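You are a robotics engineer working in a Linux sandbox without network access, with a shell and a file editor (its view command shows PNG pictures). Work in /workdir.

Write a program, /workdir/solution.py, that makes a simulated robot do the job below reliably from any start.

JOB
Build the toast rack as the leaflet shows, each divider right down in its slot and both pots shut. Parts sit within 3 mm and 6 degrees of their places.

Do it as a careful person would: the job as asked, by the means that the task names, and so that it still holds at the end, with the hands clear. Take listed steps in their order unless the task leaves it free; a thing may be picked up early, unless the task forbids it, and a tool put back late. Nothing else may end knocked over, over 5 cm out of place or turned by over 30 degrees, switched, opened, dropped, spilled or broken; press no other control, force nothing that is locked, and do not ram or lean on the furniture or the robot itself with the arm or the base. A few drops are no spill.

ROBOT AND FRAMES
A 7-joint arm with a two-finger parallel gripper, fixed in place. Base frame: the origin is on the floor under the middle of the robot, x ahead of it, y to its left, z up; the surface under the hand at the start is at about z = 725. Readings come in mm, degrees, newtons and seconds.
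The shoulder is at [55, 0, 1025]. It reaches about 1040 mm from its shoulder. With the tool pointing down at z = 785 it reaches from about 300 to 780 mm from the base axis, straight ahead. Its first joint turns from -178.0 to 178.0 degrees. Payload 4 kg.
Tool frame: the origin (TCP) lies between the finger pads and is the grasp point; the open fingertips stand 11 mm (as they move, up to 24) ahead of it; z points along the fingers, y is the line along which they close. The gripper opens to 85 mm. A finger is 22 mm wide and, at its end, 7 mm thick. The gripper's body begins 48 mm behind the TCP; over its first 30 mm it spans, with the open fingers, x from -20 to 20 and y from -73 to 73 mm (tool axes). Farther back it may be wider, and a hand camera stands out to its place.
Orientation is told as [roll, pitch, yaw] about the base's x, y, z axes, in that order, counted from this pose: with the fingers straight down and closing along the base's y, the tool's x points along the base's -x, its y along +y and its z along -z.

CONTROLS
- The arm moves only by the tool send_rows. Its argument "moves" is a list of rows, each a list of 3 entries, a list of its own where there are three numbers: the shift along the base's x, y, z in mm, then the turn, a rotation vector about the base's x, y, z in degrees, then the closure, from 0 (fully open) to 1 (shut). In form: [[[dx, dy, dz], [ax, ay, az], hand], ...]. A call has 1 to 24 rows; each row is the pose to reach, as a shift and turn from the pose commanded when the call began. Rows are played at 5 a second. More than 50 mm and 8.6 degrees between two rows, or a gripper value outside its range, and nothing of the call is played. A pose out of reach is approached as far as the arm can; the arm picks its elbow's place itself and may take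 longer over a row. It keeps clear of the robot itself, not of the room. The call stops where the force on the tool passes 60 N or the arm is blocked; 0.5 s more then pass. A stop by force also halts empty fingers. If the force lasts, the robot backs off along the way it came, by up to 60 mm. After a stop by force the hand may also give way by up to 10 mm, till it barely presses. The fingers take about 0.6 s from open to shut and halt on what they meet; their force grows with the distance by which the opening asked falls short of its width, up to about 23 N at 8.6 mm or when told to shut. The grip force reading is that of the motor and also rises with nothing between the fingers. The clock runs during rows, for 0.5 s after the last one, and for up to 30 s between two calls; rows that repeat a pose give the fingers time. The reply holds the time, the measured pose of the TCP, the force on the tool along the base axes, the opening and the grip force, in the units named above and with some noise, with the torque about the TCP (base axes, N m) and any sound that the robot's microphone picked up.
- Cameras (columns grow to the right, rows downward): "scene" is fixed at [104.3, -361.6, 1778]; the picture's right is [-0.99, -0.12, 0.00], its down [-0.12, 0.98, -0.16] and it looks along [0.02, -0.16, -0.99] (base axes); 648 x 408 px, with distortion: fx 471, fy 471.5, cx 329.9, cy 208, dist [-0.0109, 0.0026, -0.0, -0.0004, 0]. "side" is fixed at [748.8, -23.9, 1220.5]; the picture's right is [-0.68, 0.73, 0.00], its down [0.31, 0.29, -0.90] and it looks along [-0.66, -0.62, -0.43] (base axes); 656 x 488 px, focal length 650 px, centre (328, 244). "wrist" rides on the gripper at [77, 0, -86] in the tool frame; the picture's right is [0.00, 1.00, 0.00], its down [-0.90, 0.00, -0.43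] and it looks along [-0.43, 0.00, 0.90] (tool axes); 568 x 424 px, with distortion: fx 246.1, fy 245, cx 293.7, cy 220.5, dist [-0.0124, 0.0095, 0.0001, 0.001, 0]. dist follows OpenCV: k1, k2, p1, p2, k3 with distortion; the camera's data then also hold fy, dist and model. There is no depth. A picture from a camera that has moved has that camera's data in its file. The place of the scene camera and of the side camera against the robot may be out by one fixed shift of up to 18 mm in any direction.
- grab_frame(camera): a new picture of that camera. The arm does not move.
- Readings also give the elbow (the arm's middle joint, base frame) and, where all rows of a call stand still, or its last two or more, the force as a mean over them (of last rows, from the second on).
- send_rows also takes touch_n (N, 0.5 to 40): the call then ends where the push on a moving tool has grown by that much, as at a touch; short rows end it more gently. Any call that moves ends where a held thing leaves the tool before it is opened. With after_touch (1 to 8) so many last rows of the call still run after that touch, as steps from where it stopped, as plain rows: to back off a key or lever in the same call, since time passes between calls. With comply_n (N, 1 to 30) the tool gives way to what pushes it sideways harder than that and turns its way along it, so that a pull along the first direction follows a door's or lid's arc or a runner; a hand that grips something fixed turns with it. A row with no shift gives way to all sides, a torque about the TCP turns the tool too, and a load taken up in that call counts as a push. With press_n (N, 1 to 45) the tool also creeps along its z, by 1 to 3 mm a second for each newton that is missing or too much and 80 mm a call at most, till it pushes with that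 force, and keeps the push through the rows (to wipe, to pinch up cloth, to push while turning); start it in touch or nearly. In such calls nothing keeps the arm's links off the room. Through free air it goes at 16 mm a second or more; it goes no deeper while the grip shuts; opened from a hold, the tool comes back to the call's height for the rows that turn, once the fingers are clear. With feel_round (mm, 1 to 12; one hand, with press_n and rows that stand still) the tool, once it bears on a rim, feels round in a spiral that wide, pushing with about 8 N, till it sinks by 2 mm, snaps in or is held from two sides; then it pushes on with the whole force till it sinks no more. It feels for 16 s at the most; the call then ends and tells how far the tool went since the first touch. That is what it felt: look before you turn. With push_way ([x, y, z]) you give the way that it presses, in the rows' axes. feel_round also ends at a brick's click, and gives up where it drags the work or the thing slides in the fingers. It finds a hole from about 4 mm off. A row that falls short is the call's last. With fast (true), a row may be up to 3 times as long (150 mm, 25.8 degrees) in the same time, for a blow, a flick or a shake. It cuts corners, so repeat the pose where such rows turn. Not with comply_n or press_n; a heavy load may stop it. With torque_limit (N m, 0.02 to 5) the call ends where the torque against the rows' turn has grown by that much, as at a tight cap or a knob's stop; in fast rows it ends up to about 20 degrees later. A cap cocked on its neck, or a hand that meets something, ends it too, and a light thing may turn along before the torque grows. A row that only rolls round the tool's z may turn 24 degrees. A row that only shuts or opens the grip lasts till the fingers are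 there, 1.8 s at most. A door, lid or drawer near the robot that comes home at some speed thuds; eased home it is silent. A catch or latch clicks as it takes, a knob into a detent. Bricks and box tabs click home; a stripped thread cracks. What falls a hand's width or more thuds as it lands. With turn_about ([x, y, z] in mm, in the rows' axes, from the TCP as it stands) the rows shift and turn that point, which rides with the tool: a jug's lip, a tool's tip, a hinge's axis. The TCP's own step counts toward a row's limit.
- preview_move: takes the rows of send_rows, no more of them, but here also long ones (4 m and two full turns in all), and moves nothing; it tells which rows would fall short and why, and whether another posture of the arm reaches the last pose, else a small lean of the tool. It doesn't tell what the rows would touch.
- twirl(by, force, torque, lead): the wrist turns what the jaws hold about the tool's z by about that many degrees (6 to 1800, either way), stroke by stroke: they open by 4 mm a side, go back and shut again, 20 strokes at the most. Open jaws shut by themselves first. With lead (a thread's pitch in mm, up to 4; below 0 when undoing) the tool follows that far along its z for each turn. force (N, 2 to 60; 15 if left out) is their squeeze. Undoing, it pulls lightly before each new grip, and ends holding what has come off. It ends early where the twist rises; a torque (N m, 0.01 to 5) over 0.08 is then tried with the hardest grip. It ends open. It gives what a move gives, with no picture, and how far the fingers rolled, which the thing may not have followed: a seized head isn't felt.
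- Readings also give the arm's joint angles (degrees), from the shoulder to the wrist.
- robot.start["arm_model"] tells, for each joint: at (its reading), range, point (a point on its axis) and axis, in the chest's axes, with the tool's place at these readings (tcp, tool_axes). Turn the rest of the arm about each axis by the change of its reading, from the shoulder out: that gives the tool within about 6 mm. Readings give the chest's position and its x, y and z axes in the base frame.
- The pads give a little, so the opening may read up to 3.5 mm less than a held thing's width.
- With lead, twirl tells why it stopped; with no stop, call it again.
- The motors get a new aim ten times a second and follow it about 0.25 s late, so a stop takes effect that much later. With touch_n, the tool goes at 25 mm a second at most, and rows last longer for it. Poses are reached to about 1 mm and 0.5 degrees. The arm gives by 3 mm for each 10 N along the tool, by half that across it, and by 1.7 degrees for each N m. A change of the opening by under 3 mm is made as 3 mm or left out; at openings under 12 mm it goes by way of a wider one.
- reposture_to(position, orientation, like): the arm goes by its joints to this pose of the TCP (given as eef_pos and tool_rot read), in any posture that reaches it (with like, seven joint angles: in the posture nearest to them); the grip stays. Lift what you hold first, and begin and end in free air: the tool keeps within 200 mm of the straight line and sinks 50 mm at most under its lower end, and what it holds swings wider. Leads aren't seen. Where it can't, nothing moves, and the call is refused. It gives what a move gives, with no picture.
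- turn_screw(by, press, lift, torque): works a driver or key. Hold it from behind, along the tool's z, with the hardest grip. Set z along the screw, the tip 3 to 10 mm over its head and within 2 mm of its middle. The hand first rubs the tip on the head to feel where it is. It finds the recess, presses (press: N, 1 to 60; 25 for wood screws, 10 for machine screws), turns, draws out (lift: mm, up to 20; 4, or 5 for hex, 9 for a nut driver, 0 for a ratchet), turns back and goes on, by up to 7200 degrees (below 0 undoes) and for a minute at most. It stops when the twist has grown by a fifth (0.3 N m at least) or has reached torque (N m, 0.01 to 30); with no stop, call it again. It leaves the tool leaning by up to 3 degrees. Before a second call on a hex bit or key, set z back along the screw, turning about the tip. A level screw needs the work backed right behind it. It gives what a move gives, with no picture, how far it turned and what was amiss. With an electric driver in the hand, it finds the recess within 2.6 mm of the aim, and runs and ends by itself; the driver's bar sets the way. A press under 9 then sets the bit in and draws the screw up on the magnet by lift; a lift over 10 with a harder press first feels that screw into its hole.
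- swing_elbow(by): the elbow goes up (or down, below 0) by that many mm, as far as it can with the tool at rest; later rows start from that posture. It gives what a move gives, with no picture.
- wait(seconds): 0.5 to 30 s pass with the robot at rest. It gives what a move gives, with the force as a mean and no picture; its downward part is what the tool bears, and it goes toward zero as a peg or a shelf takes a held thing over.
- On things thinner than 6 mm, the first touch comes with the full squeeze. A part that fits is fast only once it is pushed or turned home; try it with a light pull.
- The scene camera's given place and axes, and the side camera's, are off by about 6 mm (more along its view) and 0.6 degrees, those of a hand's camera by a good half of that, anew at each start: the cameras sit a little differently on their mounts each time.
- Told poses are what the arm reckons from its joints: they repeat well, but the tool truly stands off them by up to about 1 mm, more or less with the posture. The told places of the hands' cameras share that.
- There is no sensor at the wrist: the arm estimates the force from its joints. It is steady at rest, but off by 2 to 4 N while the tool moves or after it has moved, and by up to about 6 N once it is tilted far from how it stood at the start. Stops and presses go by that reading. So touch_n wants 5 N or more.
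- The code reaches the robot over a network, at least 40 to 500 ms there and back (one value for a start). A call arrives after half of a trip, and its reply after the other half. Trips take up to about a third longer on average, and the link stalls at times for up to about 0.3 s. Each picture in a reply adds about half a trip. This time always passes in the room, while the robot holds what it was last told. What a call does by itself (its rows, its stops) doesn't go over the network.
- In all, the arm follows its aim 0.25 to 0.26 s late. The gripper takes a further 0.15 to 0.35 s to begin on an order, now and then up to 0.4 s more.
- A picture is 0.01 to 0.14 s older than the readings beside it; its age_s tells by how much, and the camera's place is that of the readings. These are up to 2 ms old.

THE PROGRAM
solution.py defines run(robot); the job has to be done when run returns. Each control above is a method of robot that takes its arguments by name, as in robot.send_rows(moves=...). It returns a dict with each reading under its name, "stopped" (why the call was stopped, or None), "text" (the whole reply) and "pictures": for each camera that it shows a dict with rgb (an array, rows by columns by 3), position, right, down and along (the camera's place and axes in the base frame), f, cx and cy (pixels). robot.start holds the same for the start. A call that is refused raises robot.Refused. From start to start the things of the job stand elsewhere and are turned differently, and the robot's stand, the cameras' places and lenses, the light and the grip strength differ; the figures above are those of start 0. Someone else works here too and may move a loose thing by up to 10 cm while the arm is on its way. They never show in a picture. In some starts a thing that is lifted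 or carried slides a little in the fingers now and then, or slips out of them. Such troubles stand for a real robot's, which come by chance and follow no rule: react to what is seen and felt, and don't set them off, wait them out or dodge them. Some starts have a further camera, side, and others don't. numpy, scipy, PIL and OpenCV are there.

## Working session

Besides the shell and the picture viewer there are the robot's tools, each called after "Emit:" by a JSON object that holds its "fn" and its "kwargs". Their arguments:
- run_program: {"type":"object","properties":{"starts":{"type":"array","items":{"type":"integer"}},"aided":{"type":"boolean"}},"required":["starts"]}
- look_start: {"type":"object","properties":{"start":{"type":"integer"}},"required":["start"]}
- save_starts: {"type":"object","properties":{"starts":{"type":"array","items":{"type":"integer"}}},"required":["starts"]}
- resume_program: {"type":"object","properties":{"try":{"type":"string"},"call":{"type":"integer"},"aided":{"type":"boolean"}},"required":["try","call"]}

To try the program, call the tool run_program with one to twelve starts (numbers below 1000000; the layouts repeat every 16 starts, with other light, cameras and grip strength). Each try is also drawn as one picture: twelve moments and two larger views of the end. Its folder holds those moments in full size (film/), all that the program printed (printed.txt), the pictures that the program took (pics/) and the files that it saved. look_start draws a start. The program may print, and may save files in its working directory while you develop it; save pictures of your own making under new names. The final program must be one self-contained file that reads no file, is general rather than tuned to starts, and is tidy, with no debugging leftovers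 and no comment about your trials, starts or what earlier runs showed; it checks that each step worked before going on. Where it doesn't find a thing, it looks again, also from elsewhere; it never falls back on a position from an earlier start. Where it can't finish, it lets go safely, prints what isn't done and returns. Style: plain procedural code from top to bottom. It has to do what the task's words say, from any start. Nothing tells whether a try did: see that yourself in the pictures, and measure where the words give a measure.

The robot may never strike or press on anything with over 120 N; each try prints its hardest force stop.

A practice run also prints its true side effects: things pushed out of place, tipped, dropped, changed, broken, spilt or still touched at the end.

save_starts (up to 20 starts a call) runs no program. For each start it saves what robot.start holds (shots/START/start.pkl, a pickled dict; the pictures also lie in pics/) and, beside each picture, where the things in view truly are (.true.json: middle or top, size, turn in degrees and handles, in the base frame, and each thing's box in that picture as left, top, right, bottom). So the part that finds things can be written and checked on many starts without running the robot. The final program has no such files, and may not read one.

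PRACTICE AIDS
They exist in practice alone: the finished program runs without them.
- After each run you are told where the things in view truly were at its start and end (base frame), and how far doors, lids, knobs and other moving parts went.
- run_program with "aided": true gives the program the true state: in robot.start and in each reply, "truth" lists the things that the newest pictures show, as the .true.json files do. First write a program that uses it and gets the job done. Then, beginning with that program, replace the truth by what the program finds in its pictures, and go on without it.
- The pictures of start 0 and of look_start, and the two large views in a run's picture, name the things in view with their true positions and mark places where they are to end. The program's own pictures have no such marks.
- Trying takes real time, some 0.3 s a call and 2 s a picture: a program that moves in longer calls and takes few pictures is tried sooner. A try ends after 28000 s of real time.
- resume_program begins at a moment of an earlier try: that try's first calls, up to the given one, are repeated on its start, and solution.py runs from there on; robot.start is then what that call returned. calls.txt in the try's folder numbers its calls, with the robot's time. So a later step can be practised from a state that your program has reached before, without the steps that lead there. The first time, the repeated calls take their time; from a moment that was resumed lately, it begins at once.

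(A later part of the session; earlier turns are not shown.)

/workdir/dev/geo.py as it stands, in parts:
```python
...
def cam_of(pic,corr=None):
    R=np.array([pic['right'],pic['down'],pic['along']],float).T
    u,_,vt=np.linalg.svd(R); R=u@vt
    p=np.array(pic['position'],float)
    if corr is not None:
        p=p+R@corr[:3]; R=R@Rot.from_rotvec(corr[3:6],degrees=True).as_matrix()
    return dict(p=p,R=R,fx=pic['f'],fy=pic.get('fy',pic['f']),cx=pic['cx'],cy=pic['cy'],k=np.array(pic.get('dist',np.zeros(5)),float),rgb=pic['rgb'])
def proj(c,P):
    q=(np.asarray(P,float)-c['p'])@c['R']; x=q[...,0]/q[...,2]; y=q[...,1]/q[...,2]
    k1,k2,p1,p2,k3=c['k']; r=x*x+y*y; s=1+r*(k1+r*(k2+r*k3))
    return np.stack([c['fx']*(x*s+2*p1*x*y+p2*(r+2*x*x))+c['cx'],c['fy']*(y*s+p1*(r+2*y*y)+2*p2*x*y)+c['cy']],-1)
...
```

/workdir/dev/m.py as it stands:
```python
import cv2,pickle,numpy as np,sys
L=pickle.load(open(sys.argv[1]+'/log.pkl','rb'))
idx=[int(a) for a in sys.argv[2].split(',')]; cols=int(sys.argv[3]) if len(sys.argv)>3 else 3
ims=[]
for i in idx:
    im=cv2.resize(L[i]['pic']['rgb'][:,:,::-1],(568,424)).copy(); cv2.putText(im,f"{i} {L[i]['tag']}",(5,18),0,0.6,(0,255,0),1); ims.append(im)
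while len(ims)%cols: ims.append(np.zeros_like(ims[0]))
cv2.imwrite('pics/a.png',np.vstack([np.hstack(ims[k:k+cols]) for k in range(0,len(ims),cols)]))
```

Emit:
{"fn": "run_program", "kwargs": {"starts": [17,22,26,31], "aided": true}}

```text
start 17: the program ran to its end; ended at 419 s after 237 calls; force stops 0; side effects: none; picture: runs/008_start17/film.png
truly, at the start (base frame, mm): toast rack base middle [88.0, -566.0, 735.0], turned -168.0 degrees; brass ring handle middle [-217.0, -636.0, 800.0], turned 169.0 degrees; tall walnut divider middle [359.0, -567.0, 780.0], turned 179.0 degrees; tall walnut divider middle [263.0, -566.0, 780.0], turned 179.0 degrees; medium cherry divider middle [407.0, -568.0, 772.0], turned 179.0 degrees; medium cherry divider middle [-264.0, -627.0, 772.0], turned 169.0 degrees; low maple divider middle [311.0, -567.0, 765.0], turned 179.0 degrees; low maple divider middle [-170.0, -646.0, 765.0], turned 169.0 degrees; yellow butter pot middle [-91.0, -642.0, 748.0], turned -153.0 degrees; yellow pot lid middle [251.0, -483.0, 745.0], turned -178.0 degrees; red jam pot middle [291.0, -421.0, 751.0], turned 179.0 degrees; red pot lid middle [-245.0, -450.0, 745.0], turned 147.0 degrees; pink prep board middle [335.0, -497.0, 736.0], turned 179.0 degrees
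truly, at the end (base frame, mm): toast rack base middle [87.0, -566.0, 735.0], turned -169.0 degrees; brass ring handle middle [-146.0, -660.0, 751.0], turned 158.0 degrees; tall walnut divider middle [212.0, -593.0, 750.0], turned 179.0 degrees; tall walnut divider middle [220.0, -530.0, 744.0], turned 179.0 degrees; medium cherry divider middle [123.0, -611.0, 748.0], turned -27.0 degrees; medium cherry divider middle [24.0, -625.0, 748.0], turned -138.0 degrees; low maple divider middle [-31.0, -647.0, 728.0], turned -67.0 degrees; low maple divider middle [126.0, -669.0, 738.0], turned -90.0 degrees; yellow butter pot middle [5.0, -557.0, 768.0], turned -149.0 degrees; yellow pot lid middle [197.0, -529.0, 752.0], turned -167.0 degrees; red jam pot middle [273.0, -408.0, 751.0], turned -176.0 degrees; red pot lid middle [-94.0, -470.0, 745.0], turned -170.0 degrees; purple prep board middle [-203.0, -567.0, 736.0], turned 168.0 degrees; pink prep board middle [335.0, -496.0, 736.0], turned 179.0 degrees; yellow beaker middle [-450.0, -635.0, 769.0], turned 180.0 degrees

start 22: the program ran to its end; ended at 496 s after 237 calls; force stops 0; side effects: none; picture: runs/008_start22/film.png
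truly, at the start (base frame, mm): toast rack base middle [91.0, -476.0, 735.0], turned -13.0 degrees; brass ring handle middle [-188.0, -655.0, 800.0], turned -179.0 degrees; tall walnut divider middle [400.0, -615.0, 780.0], turned -171.0 degrees; tall walnut divider middle [305.0, -630.0, 780.0], turned -171.0 degrees; medium cherry divider middle [447.0, -607.0, 772.0], turned -171.0 degrees; medium cherry divider middle [-236.0, -655.0, 772.0], turned -179.0 degrees; low maple divider middle [352.0, -622.0, 765.0], turned -171.0 degrees; low maple divider middle [-140.0, -654.0, 765.0], turned -179.0 degrees; yellow butter pot middle [-122.0, -533.0, 751.0], turned 127.0 degrees; yellow pot lid middle [345.0, -394.0, 744.0], turned -77.0 degrees; red jam pot middle [314.0, -523.0, 751.0], turned 60.0 degrees; red pot lid middle [-106.0, -442.0, 745.0], turned -28.0 degrees; purple prep board middle [-188.0, -585.0, 736.0], turned -179.0 degrees
truly, at the end (base frame, mm): toast rack base middle [91.0, -476.0, 735.0], turned -13.0 degrees; brass ring handle middle [-69.0, -624.0, 744.0], turned -179.0 degrees; tall walnut divider middle [195.0, -461.0, 747.0], turned 167.0 degrees; tall walnut divider middle [215.0, -573.0, 732.0], turned -171.0 degrees; medium cherry divider middle [104.0, -481.0, 748.0], turned 58.0 degrees; medium cherry divider middle [-126.0, -594.0, 746.0], turned -89.0 degrees; low maple divider middle [0.0, -664.0, 728.0], turned 16.0 degrees; low maple divider middle [65.0, -604.0, 728.0], turned -22.0 degrees; yellow butter pot middle [-56.0, -474.0, 743.0], turned 119.0 degrees; yellow pot lid middle [320.0, -413.0, 745.0], turned -81.0 degrees; red jam pot middle [307.0, -541.0, 751.0], turned 25.0 degrees; red pot lid middle [-90.0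, -369.0, 737.0], turned 84.0 degrees; purple prep board middle [-188.0, -584.0, 736.0], turned -179.0 degrees

start 26: the program crashed; ended at 368 s after 209 calls; force stops 0; side effects: none; picture: runs/008_start26/film.png
truly, at the start (base frame, mm): toast rack base middle [106.0, -553.0, 735.0], turned -128.0 degrees; brass ring handle middle [-152.0, -522.0, 800.0], turned -178.0 degrees; tall walnut divider middle [410.0, -603.0, 780.0], turned -178.0 degrees; tall walnut divider middle [314.0, -607.0, 780.0], turned -178.0 degrees; medium cherry divider middle [458.0, -601.0, 772.0], turned -178.0 degrees; medium cherry divider middle [-200.0, -523.0, 772.0], turned -178.0 degrees; low maple divider middle [362.0, -605.0, 765.0], turned -178.0 degrees; low maple divider middle [-104.0, -520.0, 765.0], turned -178.0 degrees; yellow butter pot middle [-111.0, -310.0, 751.0], turned -143.0 degrees; yellow pot lid middle [322.0, -531.0, 745.0], turned 14.0 degrees; red jam pot middle [324.0, -424.0, 751.0], turned -122.0 degrees; red pot lid middle [-242.0, -602.0, 745.0], turned 142.0 degrees; purple prep board middle [-154.0, -452.0, 736.0], turned -178.0 degrees; yellow beaker middle [-400.0, -585.0, 769.0], turned 180.0 degrees; green beaker middle [-355.0, -680.0, 769.0], turned -180.0 degrees
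truly, at the end (base frame, mm): toast rack base middle [106.0, -553.0, 735.0], turned -128.0 degrees; brass ring handle middle [-40.0, -556.0, 750.0], turned 2.0 degrees; tall walnut divider middle [265.0, -544.0, 741.0], turned -55.0 degrees; tall walnut divider middle [275.0, -625.0, 742.0], turned -178.0 degrees; medium cherry divider middle [216.0, -518.0, 748.0], turned 48.0 degrees; medium cherry divider middle [10.0, -569.0, 752.0], turned 6.0 degrees; low maple divider middle [179.0, -704.0, 728.0], turned 85.0 degrees; low maple divider middle [-28.0, -459.0, 733.0], turned 2.0 degrees; yellow butter pot middle [62.0, -444.0, 743.0], turned 178.0 degrees; yellow pot lid middle [198.0, -522.0, 763.0], turned 52.0 degrees; red jam pot middle [248.0, -424.0, 747.0], turned -169.0 degrees; red pot lid middle [-242.0, -602.0, 745.0], turned 142.0 degrees; pink prep board middle [383.0, -533.0, 736.0], turned -178.0 degrees; toast rack leaflet middle [100.0, -835.0, 858.0], turned -178.0 degrees; purple prep board middle [-154.0, -451.0, 736.0], turned -178.0 degrees
Traceback (most recent call last):
  File "solution.py", line 124, in run
    look('x',('scene',)); path([([*S['p'][:2],935],y,0)]); look('x',('wrist',)); views(W[k]['centre'],'drop '+k[0]); print(k,W[k])
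                                                                                 ~~~~~^^^^^^^^^^^^^^^^^^^^^^^^^^^^^
  File "solution.py", line 95, in views
    path([([*S['p'][:2],max(925,S['p'][2])],S['yaw'],S['lean']),(p,a,0)],g=0); look(tag,('wrist',))
    ~~~~^^^^^^^^^^^^^^^^^^^^^^^^^^^^^^^^^^^^^^^^^^^^^^^^^^^^^^^^^^^^^^^^^^^^^
  File "solution.py", line 68, in path
    o=S['r'].send_rows(moves=rows,**kw); sync(o); S['g']=g
Refused: row 1 steps farther than a row can; nothing moved

start 31: the program ran to its end; ended at 448 s after 238 calls; force stops 0; side effects: none; picture: runs/008_start31/film.png
truly, at the start (base frame, mm): toast rack base middle [156.0, -546.0, 735.0], turned -166.0 degrees; brass ring handle middle [-134.0, -528.0, 800.0], turned -176.0 degrees; tall walnut divider middle [451.0, -559.0, 780.0], turned -172.0 degrees; tall walnut divider middle [356.0, -572.0, 780.0], turned -172.0 degrees; medium cherry divider middle [499.0, -552.0, 772.0], turned -172.0 degrees; medium cherry divider middle [-181.0, -532.0, 772.0], turned -176.0 degrees; low maple divider middle [404.0, -565.0, 765.0], turned -172.0 degrees; low maple divider middle [-86.0, -525.0, 765.0], turned -176.0 degrees; yellow butter pot middle [-21.0, -372.0, 748.0], turned 57.0 degrees; yellow pot lid middle [442.0, -328.0, 743.0], turned -42.0 degrees; red jam pot middle [331.0, -359.0, 751.0], turned 66.0 degrees; red pot lid middle [-150.0, -327.0, 745.0], turned 103.0 degrees
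truly, at the end (base frame, mm): toast rack base middle [156.0, -546.0, 735.0], turned -166.0 degrees; brass ring handle middle [55.0, -473.0, 743.0], turned 104.0 degrees; tall walnut divider middle [165.0, -540.0, 748.0], turned 130.0 degrees; tall walnut divider middle [351.0, -538.0, 751.0], turned -163.0 degrees; medium cherry divider middle [364.0, -567.0, 757.0], turned -72.0 degrees; medium cherry divider middle [-147.0, -483.0, 749.0], turned 94.0 degrees; low maple divider middle [164.0, -688.0, 728.0], turned -71.0 degrees; low maple divider middle [282.0, -637.0, 728.0], turned 0.0 degrees; yellow butter pot middle [13.0, -402.0, 743.0], turned 137.0 degrees; yellow pot lid middle [424.0, -343.0, 745.0], turned -131.0 degrees; red jam pot middle [272.0, -444.0, 743.0], turned 18.0 degrees; red pot lid middle [-48.0, -430.0, 745.0], turned 45.0 degrees; purple prep board middle [-139.0, -458.0, 736.0], turned -176.0 degrees; yellow beaker middle [-350.0, -585.0, 769.0], turned 180.0 degrees; green beaker middle [-305.0, -680.0, 769.0], turned -180.0 degrees
```

```bash
cd /workdir/dev && head -1 ../runs/008_start17/dbg.txt | cut -c1-900; grep -h -E "MOVED" ../runs/008_start*/dbg.txt | head -5 | cut -c1-200;  grep -h -E "SHORT|TEXT" ../runs/008_start26/dbg.txt | tail -4 | cut -c1-250; python3 - <<'E'
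from geo import *
rows=[]
for s in (17,22,26,31):
    L=pickle.load(open(f'../runs/008_start{s}/log.pkl','rb')); ims=[]
    for i,l in enumerate(L):
        if l['tag'].startswith('drop') and L[i-1]['tag']=='x':
            l=L[i+1] if i+1<len(L) else l; n=l['tag'][5:]; c=cam_of(l['pic'])
            ts=[t for t in l['truth'] if t['name']==n]
            if not ts: ims.append(np.zeros((170,170,3),np.uint8)); continue
            t=min(ts,key=lambda t:np.linalg.norm(np.array(t['centre'][:2])-l['pos'][:2]))
            u=proj(c,np.array(t['centre'])); im=cv2.getRectSubPix(c['rgb'],(130,130),tuple(u))[:,:,::-1]; im=cv2.resize(im,(170,170)); cv2.putText(im,f"{t['tilt']}",(2,12),0,0.45,(0,255,0),1); ims.append(im)
    while len(ims)<11: ims.append(ims[0]*0)
    rows.append(np.hstack(ims))
cv2.imwrite('../pics/a.png',np.vstack(rows))
E
```

```text
{'stopped': None, 'text': 'would fall short: row 2, 3 (row 2: joint 4 at its end (1 is at the shoulder); short by 292.0 mm and 0.0 degrees; another posture of the arm reaches the last pose)', 'would fall short': 'row 2, 3 (row 2: joint 4 at its end (1 is at the shoulder); short by 292.0 mm and 0.0 degrees; another posture of the arm reaches the last pose)', 'truth': [{'name': 'toast rack base', 'centre': [88.0, -566.0, 735.0], 'size': [190.0, 155.0, 20.0], 'yaw': -168.0, 'tilt': 0, 'foot_top_z': [725.0, 745.0]}, {'name': 'brass ring handle', 'centre': [-217.0, -636.0, 800.0], 'size': [6.0, 58.0, 126.0], 'yaw': 169.0, 'tilt': 0, 'foot_top_z': [736.0, 863.0]}, {'name': 'tall walnut divider', 'centre': [359.0, -567.0, 780.0], 'size': [6.0, 58.0, 86.0], 'yaw': 179.0, 'tilt': 0, 'foot_top_z': [736.0, 823.0]}, {'name': 'tall walnut divider', 'centre': [263.0, -566.0, 780.0], 'size': [6.0, 58.0
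   MOVED 242.4 ('medium cherry divider', 1) [21.0, -626.0, 748.0] -140.0 -> [25.0, -625.0, 748.0] -35.0 90
   MOVED 283.8 ('brass ring handle', 0) [-129.0, -637.0, 765.0] -7.0 -> [-146.0, -660.0, 751.0] 156.0 90
   MOVED 360.0 ('tall walnut divider', 1) [276.0, -621.0, 742.0] -178.0 -> [275.0, -625.0, 742.0] -178.0 89
   MOVED 360.0 ('medium cherry divider', 0) [219.0, -518.0, 747.0] 52.0 -> [216.0, -516.0, 747.0] 52.0 110
   MOVED 198.6 ('low maple divider', 0) [403.0, -565.0, 765.0] -172.0 -> [406.0, -565.0, 765.0] -172.0 7
   TEXT 363.1 ['out of reach, approached as far as the arm can: row 12 (row 12: joint 6 at its end (1 is at the shoulder); short by 23.0 mm and 7.0 degrees)'] [191.6, -538.2, 875.4] 15.7 [0.8, -1.2, 1.1]
   SHORT [ 191.6 -538.2  875.4] [ 180.59361075 -496.58985428  853.08497056] [-88.5, 74.4, -22.8, 21.0, 1.2, 117.8, -35.7]
   TEXT 367.4 ['out of reach, approached as far as the arm can: row 1 (row 1: joint 6 at its end (1 is at the shoulder); short by 18.0 mm and 6.0 degrees)'] [189.7, -532.4, 877.7] 84.8 [0.1, -1.7, -0.2]
   SHORT [ 189.7 -532.4  877.7] [ 191.8 -538.2  935. ] [-90.1, 74.2, -27.4, 23.1, 3.8, 117.3, -36.8]
```

View /workdir/pics/a.png

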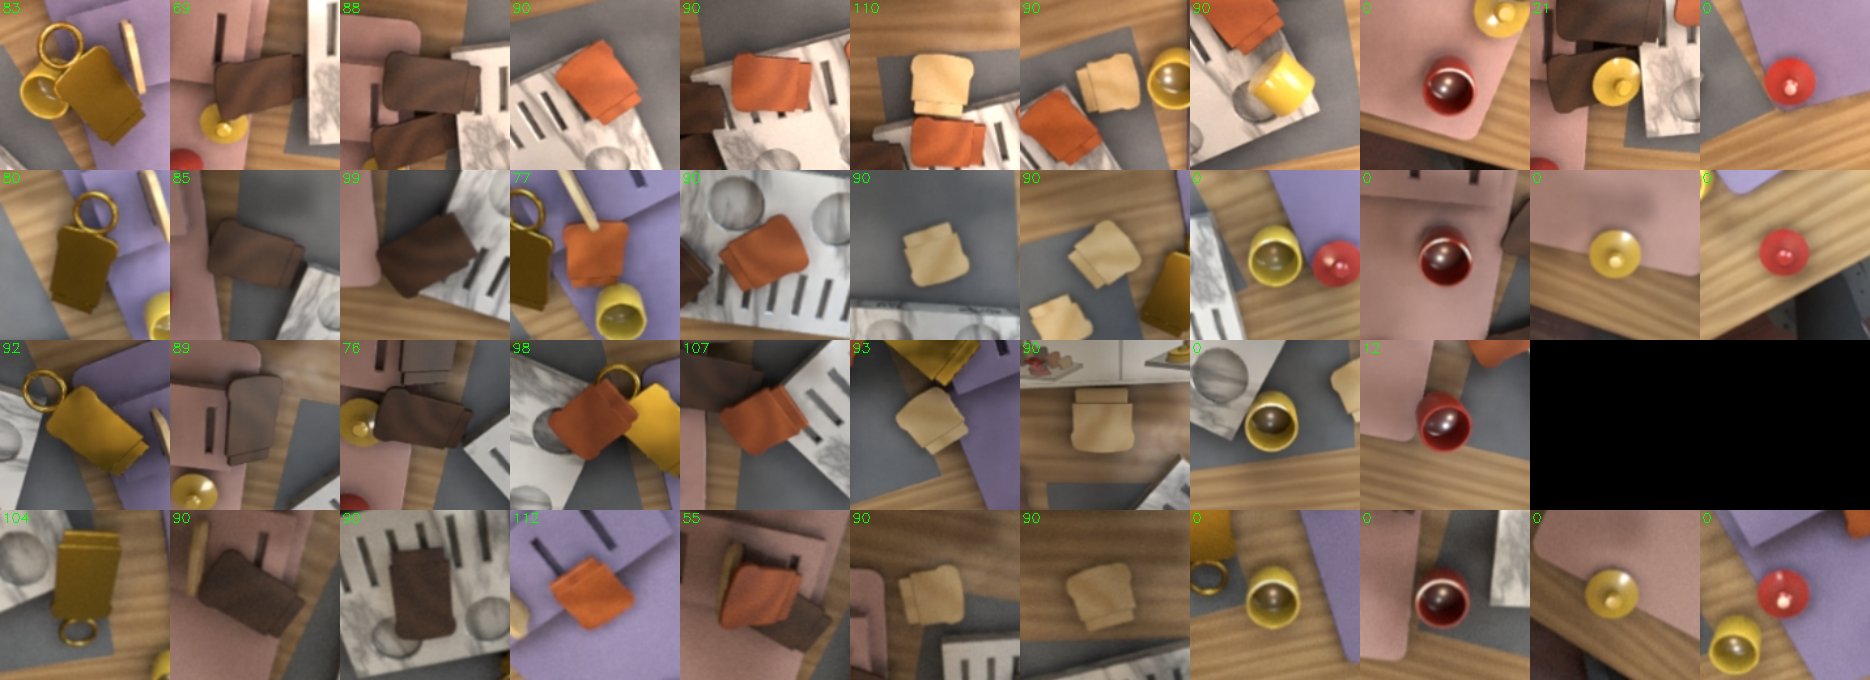

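```bash
cd /workdir && python3 dev/m.py runs/008_start22 1,3,5 && cp pics/a.png pics/b.png && python3 dev/m.py runs/008_start26 1,3,5 && python3 -c "
import cv2,numpy as np
cv2.imwrite('pics/a.png',np.vstack([cv2.imread('pics/b.png'),cv2.imread('pics/a.png')]))"; grep -h -E "SHORT|TEXT" runs/008_start*/dbg.txt | cut -c1-150 | grep -o -E "joint . at its end|held thing left|[a-z ]*itself[a-z ]*" | sort | uniq -c
```

```text
      1 joint 4 at its end
      2 joint 6 at its end
```

View /workdir/pics/a.png

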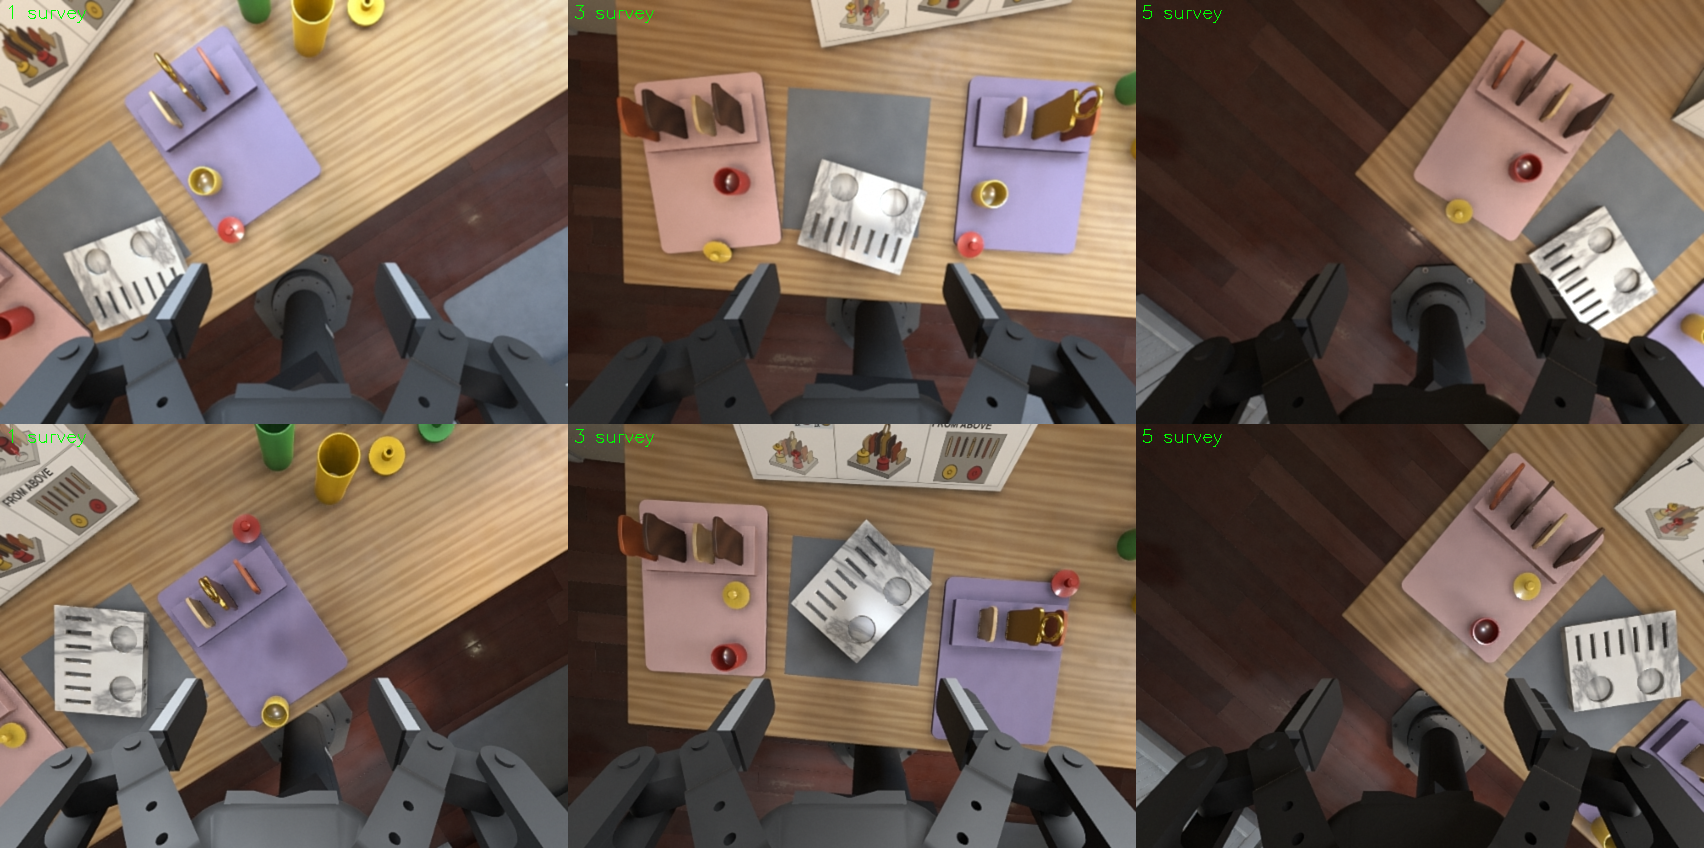

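```bash
cd /workdir && ls -la . dev runs runs/* | head -120 && cat dev/base_lib.py dev/geo.py
```

```text
.:
total 40
drwxr-xr-x  7 agent agent 4096 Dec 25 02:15 .
drwxr-xr-x 22 root  root  4096 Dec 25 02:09 ..
drwxr-xr-x  2 agent agent 4096 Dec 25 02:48 dev
-rw-r--r--  1 agent agent  775 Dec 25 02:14 mont.py
drwxr-xr-x  2 agent agent 4096 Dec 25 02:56 pics
drwxr-xr-x 23 agent agent 4096 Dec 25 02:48 runs
drwxr-xr-x 18 agent agent 4096 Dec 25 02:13 shots
-rw-r--r--  1 agent agent 7377 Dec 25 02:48 solution.py
drwxr-xr-x  3 agent agent 4096 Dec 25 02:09 start0

dev:
total 44
drwxr-xr-x 2 agent agent 4096 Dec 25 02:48 .
drwxr-xr-x 7 agent agent 4096 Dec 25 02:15 ..
-rw-r--r-- 1 agent agent 5637 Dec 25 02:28 aided.py
-rw-r--r-- 1 agent agent 3303 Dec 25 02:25 ba1.py
-rw-r--r-- 1 agent agent 2180 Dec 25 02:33 base_lib.py
-rw-r--r-- 1 agent agent 5197 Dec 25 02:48 collect.py
-rw-r--r-- 1 agent agent 1071 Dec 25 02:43 dist.py
-rw-r--r-- 1 agent agent 1640 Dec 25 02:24 geo.py
-rw-r--r-- 1 agent agent  493 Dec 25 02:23 m.py

runs:
total 92
drwxr-xr-x 23 agent agent 4096 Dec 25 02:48 .
drwxr-xr-x  7 agent agent 4096 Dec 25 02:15 ..
drwxr-xr-x  3 agent agent 4096 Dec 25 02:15 002_start13
drwxr-xr-x  4 agent agent 4096 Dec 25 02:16 003_start13
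drwxr-xr-x  4 agent agent 4096 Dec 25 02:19 004_start13
drwxr-xr-x  4 agent agent 4096 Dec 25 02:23 005_start13
drwxr-xr-x  4 agent agent 4096 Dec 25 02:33 006_start13
drwxr-xr-x  4 agent agent 4096 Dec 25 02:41 007_start0
drwxr-xr-x  4 agent agent 4096 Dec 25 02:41 007_start1
drwxr-xr-x  4 agent agent 4096 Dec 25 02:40 007_start10
drwxr-xr-x  4 agent agent 4096 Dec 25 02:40 007_start11
drwxr-xr-x  4 agent agent 4096 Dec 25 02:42 007_start2
drwxr-xr-x  4 agent agent 4096 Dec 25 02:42 007_start3
drwxr-xr-x  4 agent agent 4096 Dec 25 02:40 007_start4
drwxr-xr-x  4 agent agent 4096 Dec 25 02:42 007_start5
drwxr-xr-x  4 agent agent 4096 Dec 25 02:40 007_start6
drwxr-xr-x  4 agent agent 4096 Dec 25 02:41 007_start7
drwxr-xr-x  4 agent agent 4096 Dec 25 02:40 007_start8
drwxr-xr-x  4 agent agent 4096 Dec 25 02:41 007_start9
drwxr-xr-x  4 agent agent 4096 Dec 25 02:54 008_start17
drwxr-xr-x  4 agent agent 4096 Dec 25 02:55 008_start22
drwxr-xr-x  4 agent agent 4096 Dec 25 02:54 008_start26
drwxr-xr-x  4 agent agent 4096 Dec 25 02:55 008_start31

runs/002_start13:
total 12
drwxr-xr-x  3 agent agent 4096 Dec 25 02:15 .
drwxr-xr-x 23 agent agent 4096 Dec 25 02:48 ..
drwxr-xr-x  2 agent agent 4096 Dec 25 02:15 pics

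runs/003_start13:
total 6056
drwxr-xr-x  4 agent agent    4096 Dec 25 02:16 .
drwxr-xr-x 23 agent agent    4096 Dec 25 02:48 ..
-rw-r--r--  1 agent agent     309 Jan  1  1970 calls.txt
drwxr-xr-x  2 agent agent    4096 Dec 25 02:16 film
-rw-r--r--  1 agent agent 1093621 Jan  1  1970 film.png
-rw-r--r--  1 agent agent 5077355 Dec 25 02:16 log.pkl
drwxr-xr-x  2 agent agent    4096 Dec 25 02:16 pics
-rw-r--r--  1 agent agent    2936 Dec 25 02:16 printed.txt
-rw-r--r--  1 agent agent    1981 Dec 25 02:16 solution.py

runs/004_start13:
total 16680
drwxr-xr-x  4 agent agent     4096 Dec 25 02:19 .
drwxr-xr-x 23 agent agent     4096 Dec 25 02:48 ..
-rw-r--r--  1 agent agent     1204 Jan  1  1970 calls.txt
drwxr-xr-x  2 agent agent     4096 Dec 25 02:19 film
-rw-r--r--  1 agent agent  1386422 Jan  1  1970 film.png
-rw-r--r--  1 agent agent 15661104 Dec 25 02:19 log.pkl
drwxr-xr-x  2 agent agent     4096 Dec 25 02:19 pics
-rw-r--r--  1 agent agent     1786 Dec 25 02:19 printed.txt
-rw-r--r--  1 agent agent     3718 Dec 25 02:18 solution.py

runs/005_start13:
total 17900
drwxr-xr-x  4 agent agent     4096 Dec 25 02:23 .
drwxr-xr-x 23 agent agent     4096 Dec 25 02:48 ..
-rw-r--r--  1 agent agent     1347 Jan  1  1970 calls.txt
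drwxr-xr-x  2 agent agent     4096 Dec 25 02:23 film
-rw-r--r--  1 agent agent  1388723 Jan  1  1970 film.png
-rw-r--r--  1 agent agent 16906916 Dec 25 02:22 log.pkl
drwxr-xr-x  2 agent agent     4096 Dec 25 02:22 pics
-rw-r--r--  1 agent agent     2525 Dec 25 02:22 printed.txt
-rw-r--r--  1 agent agent     3920 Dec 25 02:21 solution.py

runs/006_start13:
total 48136
drwxr-xr-x  4 agent agent     4096 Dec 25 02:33 .
drwxr-xr-x 23 agent agent     4096 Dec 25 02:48 ..
-rw-r--r--  1 agent agent     3786 Jan  1  1970 calls.txt
drwxr-xr-x  2 agent agent     4096 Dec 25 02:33 film
-rw-r--r--  1 agent agent  1374412 Jan  1  1970 film.png
-rw-r--r--  1 agent agent 47875054 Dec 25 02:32 log.pkl
drwxr-xr-x  2 agent agent     4096 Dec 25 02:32 pics
-rw-r--r--  1 agent agent     5872 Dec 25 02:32 printed.txt
-rw-r--r--  1 agent agent     7725 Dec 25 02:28 solution.py

runs/007_start0:
total 45516
drwxr-xr-x  4 agent agent     4096 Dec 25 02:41 .
drwxr-xr-x 23 agent agent     4096 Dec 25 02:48 ..
-rw-r--r--  1 agent agent     3348 Jan  1  1970 calls.txt
-rw-r--r--  1 agent agent     6279 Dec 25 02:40 dbg.txt
drwxr-xr-x  2 agent agent     4096 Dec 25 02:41 film
-rw-r--r--  1 agent agent  1456584 Jan  1  1970 film.png
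-rw-r--r--  1 agent agent 45112945 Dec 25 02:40 log.pkl
drwxr-xr-x  2 agent agent     4096 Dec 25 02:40 pics
-rw-r--r--  1 agent agent        0 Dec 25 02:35 printed.txt
-rw-r--r--  1 agent agent     7817 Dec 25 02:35 solution.py

runs/007_start1:
total 48192
drwxr-xr-x  4 agent agent     4096 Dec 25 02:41 .
import numpy as np, cv2, pickle, time
from scipy.spatial.transform import Rotation as Rot
R0=np.diag([-1.,1.,-1.])
def R_of(rpy): return Rot.from_euler('xyz',rpy,degrees=True).as_matrix()@R0
def rpy_of(R): return Rot.from_matrix(R@R0).as_euler('xyz',degrees=True)
def Rz(a): return Rot.from_euler('z',a,degrees=True).as_matrix()
def Ry(a): return Rot.from_euler('y',a,degrees=True).as_matrix()
def Rx(a): return Rot.from_euler('x',a,degrees=True).as_matrix()
S={}
LOG=[]
def sync(o):
    S['last']=o; S['p']=np.array(o['eef_pos'],float); S['R']=R_of(o['tool_rot'])
    if 'truth' in o:
        S['tr']=o['truth']
def init(robot):
    S['r']=robot; sync(robot.start); S['g']=0.0; S['truth']=robot.start.get('truth'); S['yaw']=0
def go(p=None,R=None,g=None,step=45,astep=8,hold=1,**kw):
    p=S['p'] if p is None else np.array(p,float); R=S['R'] if R is None else R; g=S['g'] if g is None else g
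    while True:
        d=p-S['p']; rv=Rot.from_matrix(R@S['R'].T).as_rotvec(degrees=True)
        n=int(max(1,np.ceil(np.linalg.norm(d)/step),np.ceil(np.linalg.norm(rv)/astep)))
        m=min(24-hold,n)
        rows=[[(d*(k+1)/n).tolist(),(rv*(k+1)/n).tolist(),g] for k in range(m)]
        if m==n: rows+=[rows[-1]]*hold
        o=S['r'].send_rows(moves=rows,**kw); sync(o); S['g']=g
        if o['stopped']: print('stopped',o['stopped'])
        if o['stopped'] or m==n: return o
def grip(g):
    o=S['r'].send_rows(moves=[[[0,0,0],[0,0,0],g]]*2); sync(o); S['g']=g; return o
def thing(name,k=0):
    return [t for t in S['truth'] if t['name']==name][k]
def snap(tag,cam='wrist'):
    o=S['r'].grab_frame(camera=cam); l=S['last']
    LOG.append(dict(tag=tag,cam=cam,pic=o['pictures'][cam],pos=l['eef_pos'],rot=l['tool_rot'],open=l['opening'],j=l['joint angles'],truth=o.get('truth')))

def turn(yaw):
    y0=S['yaw']; n=int(np.ceil(abs(yaw-y0)/120))
    for k in range(n): go(R=Rz(y0+(yaw-y0)*(k+1)/n)@R0)
    S['yaw']=yaw
CAMP=np.array([77,0,-86.]); CAMA=np.array([-0.43,0,0.903])
def view(target,yaw,dist,tilt=0):
    R=Rz(yaw)@Ry(tilt)@R0
    return np.array(target)-R@(CAMP+CAMA*dist),R
import builtins
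def print(*a):
    with open('dbg.txt','a') as f: builtins.print(*a,file=f)
import numpy as np, cv2, pickle
from scipy.spatial.transform import Rotation as Rot
from base_lib import R0,R_of,Rz,Ry,Rx
def cam_of(pic,corr=None):
    R=np.array([pic['right'],pic['down'],pic['along']],float).T
    u,_,vt=np.linalg.svd(R); R=u@vt
    p=np.array(pic['position'],float)
    if corr is not None:
        p=p+R@corr[:3]; R=R@Rot.from_rotvec(corr[3:6],degrees=True).as_matrix()
    return dict(p=p,R=R,fx=pic['f'],fy=pic.get('fy',pic['f']),cx=pic['cx'],cy=pic['cy'],k=np.array(pic.get('dist',np.zeros(5)),float),rgb=pic['rgb'])
def proj(c,P):
    q=(np.asarray(P,float)-c['p'])@c['R']; x=q[...,0]/q[...,2]; y=q[...,1]/q[...,2]
    k1,k2,p1,p2,k3=c['k']; r=x*x+y*y; s=1+r*(k1+r*(k2+r*k3))
    return np.stack([c['fx']*(x*s+2*p1*x*y+p2*(r+2*x*x))+c['cx'],c['fy']*(y*s+p1*(r+2*y*y)+2*p2*x*y)+c['cy']],-1)
def rect(c,o,ex,ey,x0,x1,y0,y1,s):
    xs=np.arange(x0,x1,1/s); ys=np.arange(y1,y0,-1/s)
    P=np.array(o)+xs[None,:,None]*np.array(ex)+ys[:,None,None]*np.array(ey)
    uv=proj(c,P).astype(np.float32)
    return cv2.remap(c['rgb'],uv[...,0],uv[...,1],cv2.INTER_CUBIC)
def grid(im,x0,x1,y0,y1,s,step=10,gain=1.0):
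    im=np.clip(im[:,:,::-1]*gain,0,255).astype(np.uint8).copy(); ov=im.copy()
    for x in range(int(np.ceil(x0/step))*step,int(x1),step):
        u=int(round((x-x0)*s)); cv2.line(ov,(u,0),(u,im.shape[0]),(0,255,0),1); cv2.putText(im,str(x),(u+1,10),0,0.33,(255,255,0),1)
    for y in range(int(np.ceil(y0/step))*step,int(y1),step):
        v=int(round((y1-y)*s)); cv2.line(ov,(0,v),(im.shape[1],v),(0,255,0),1); cv2.putText(im,str(y),(1,v-1),0,0.33,(255,255,0),1)
    return cv2.addWeighted(im,0.75,ov,0.25,0)
```

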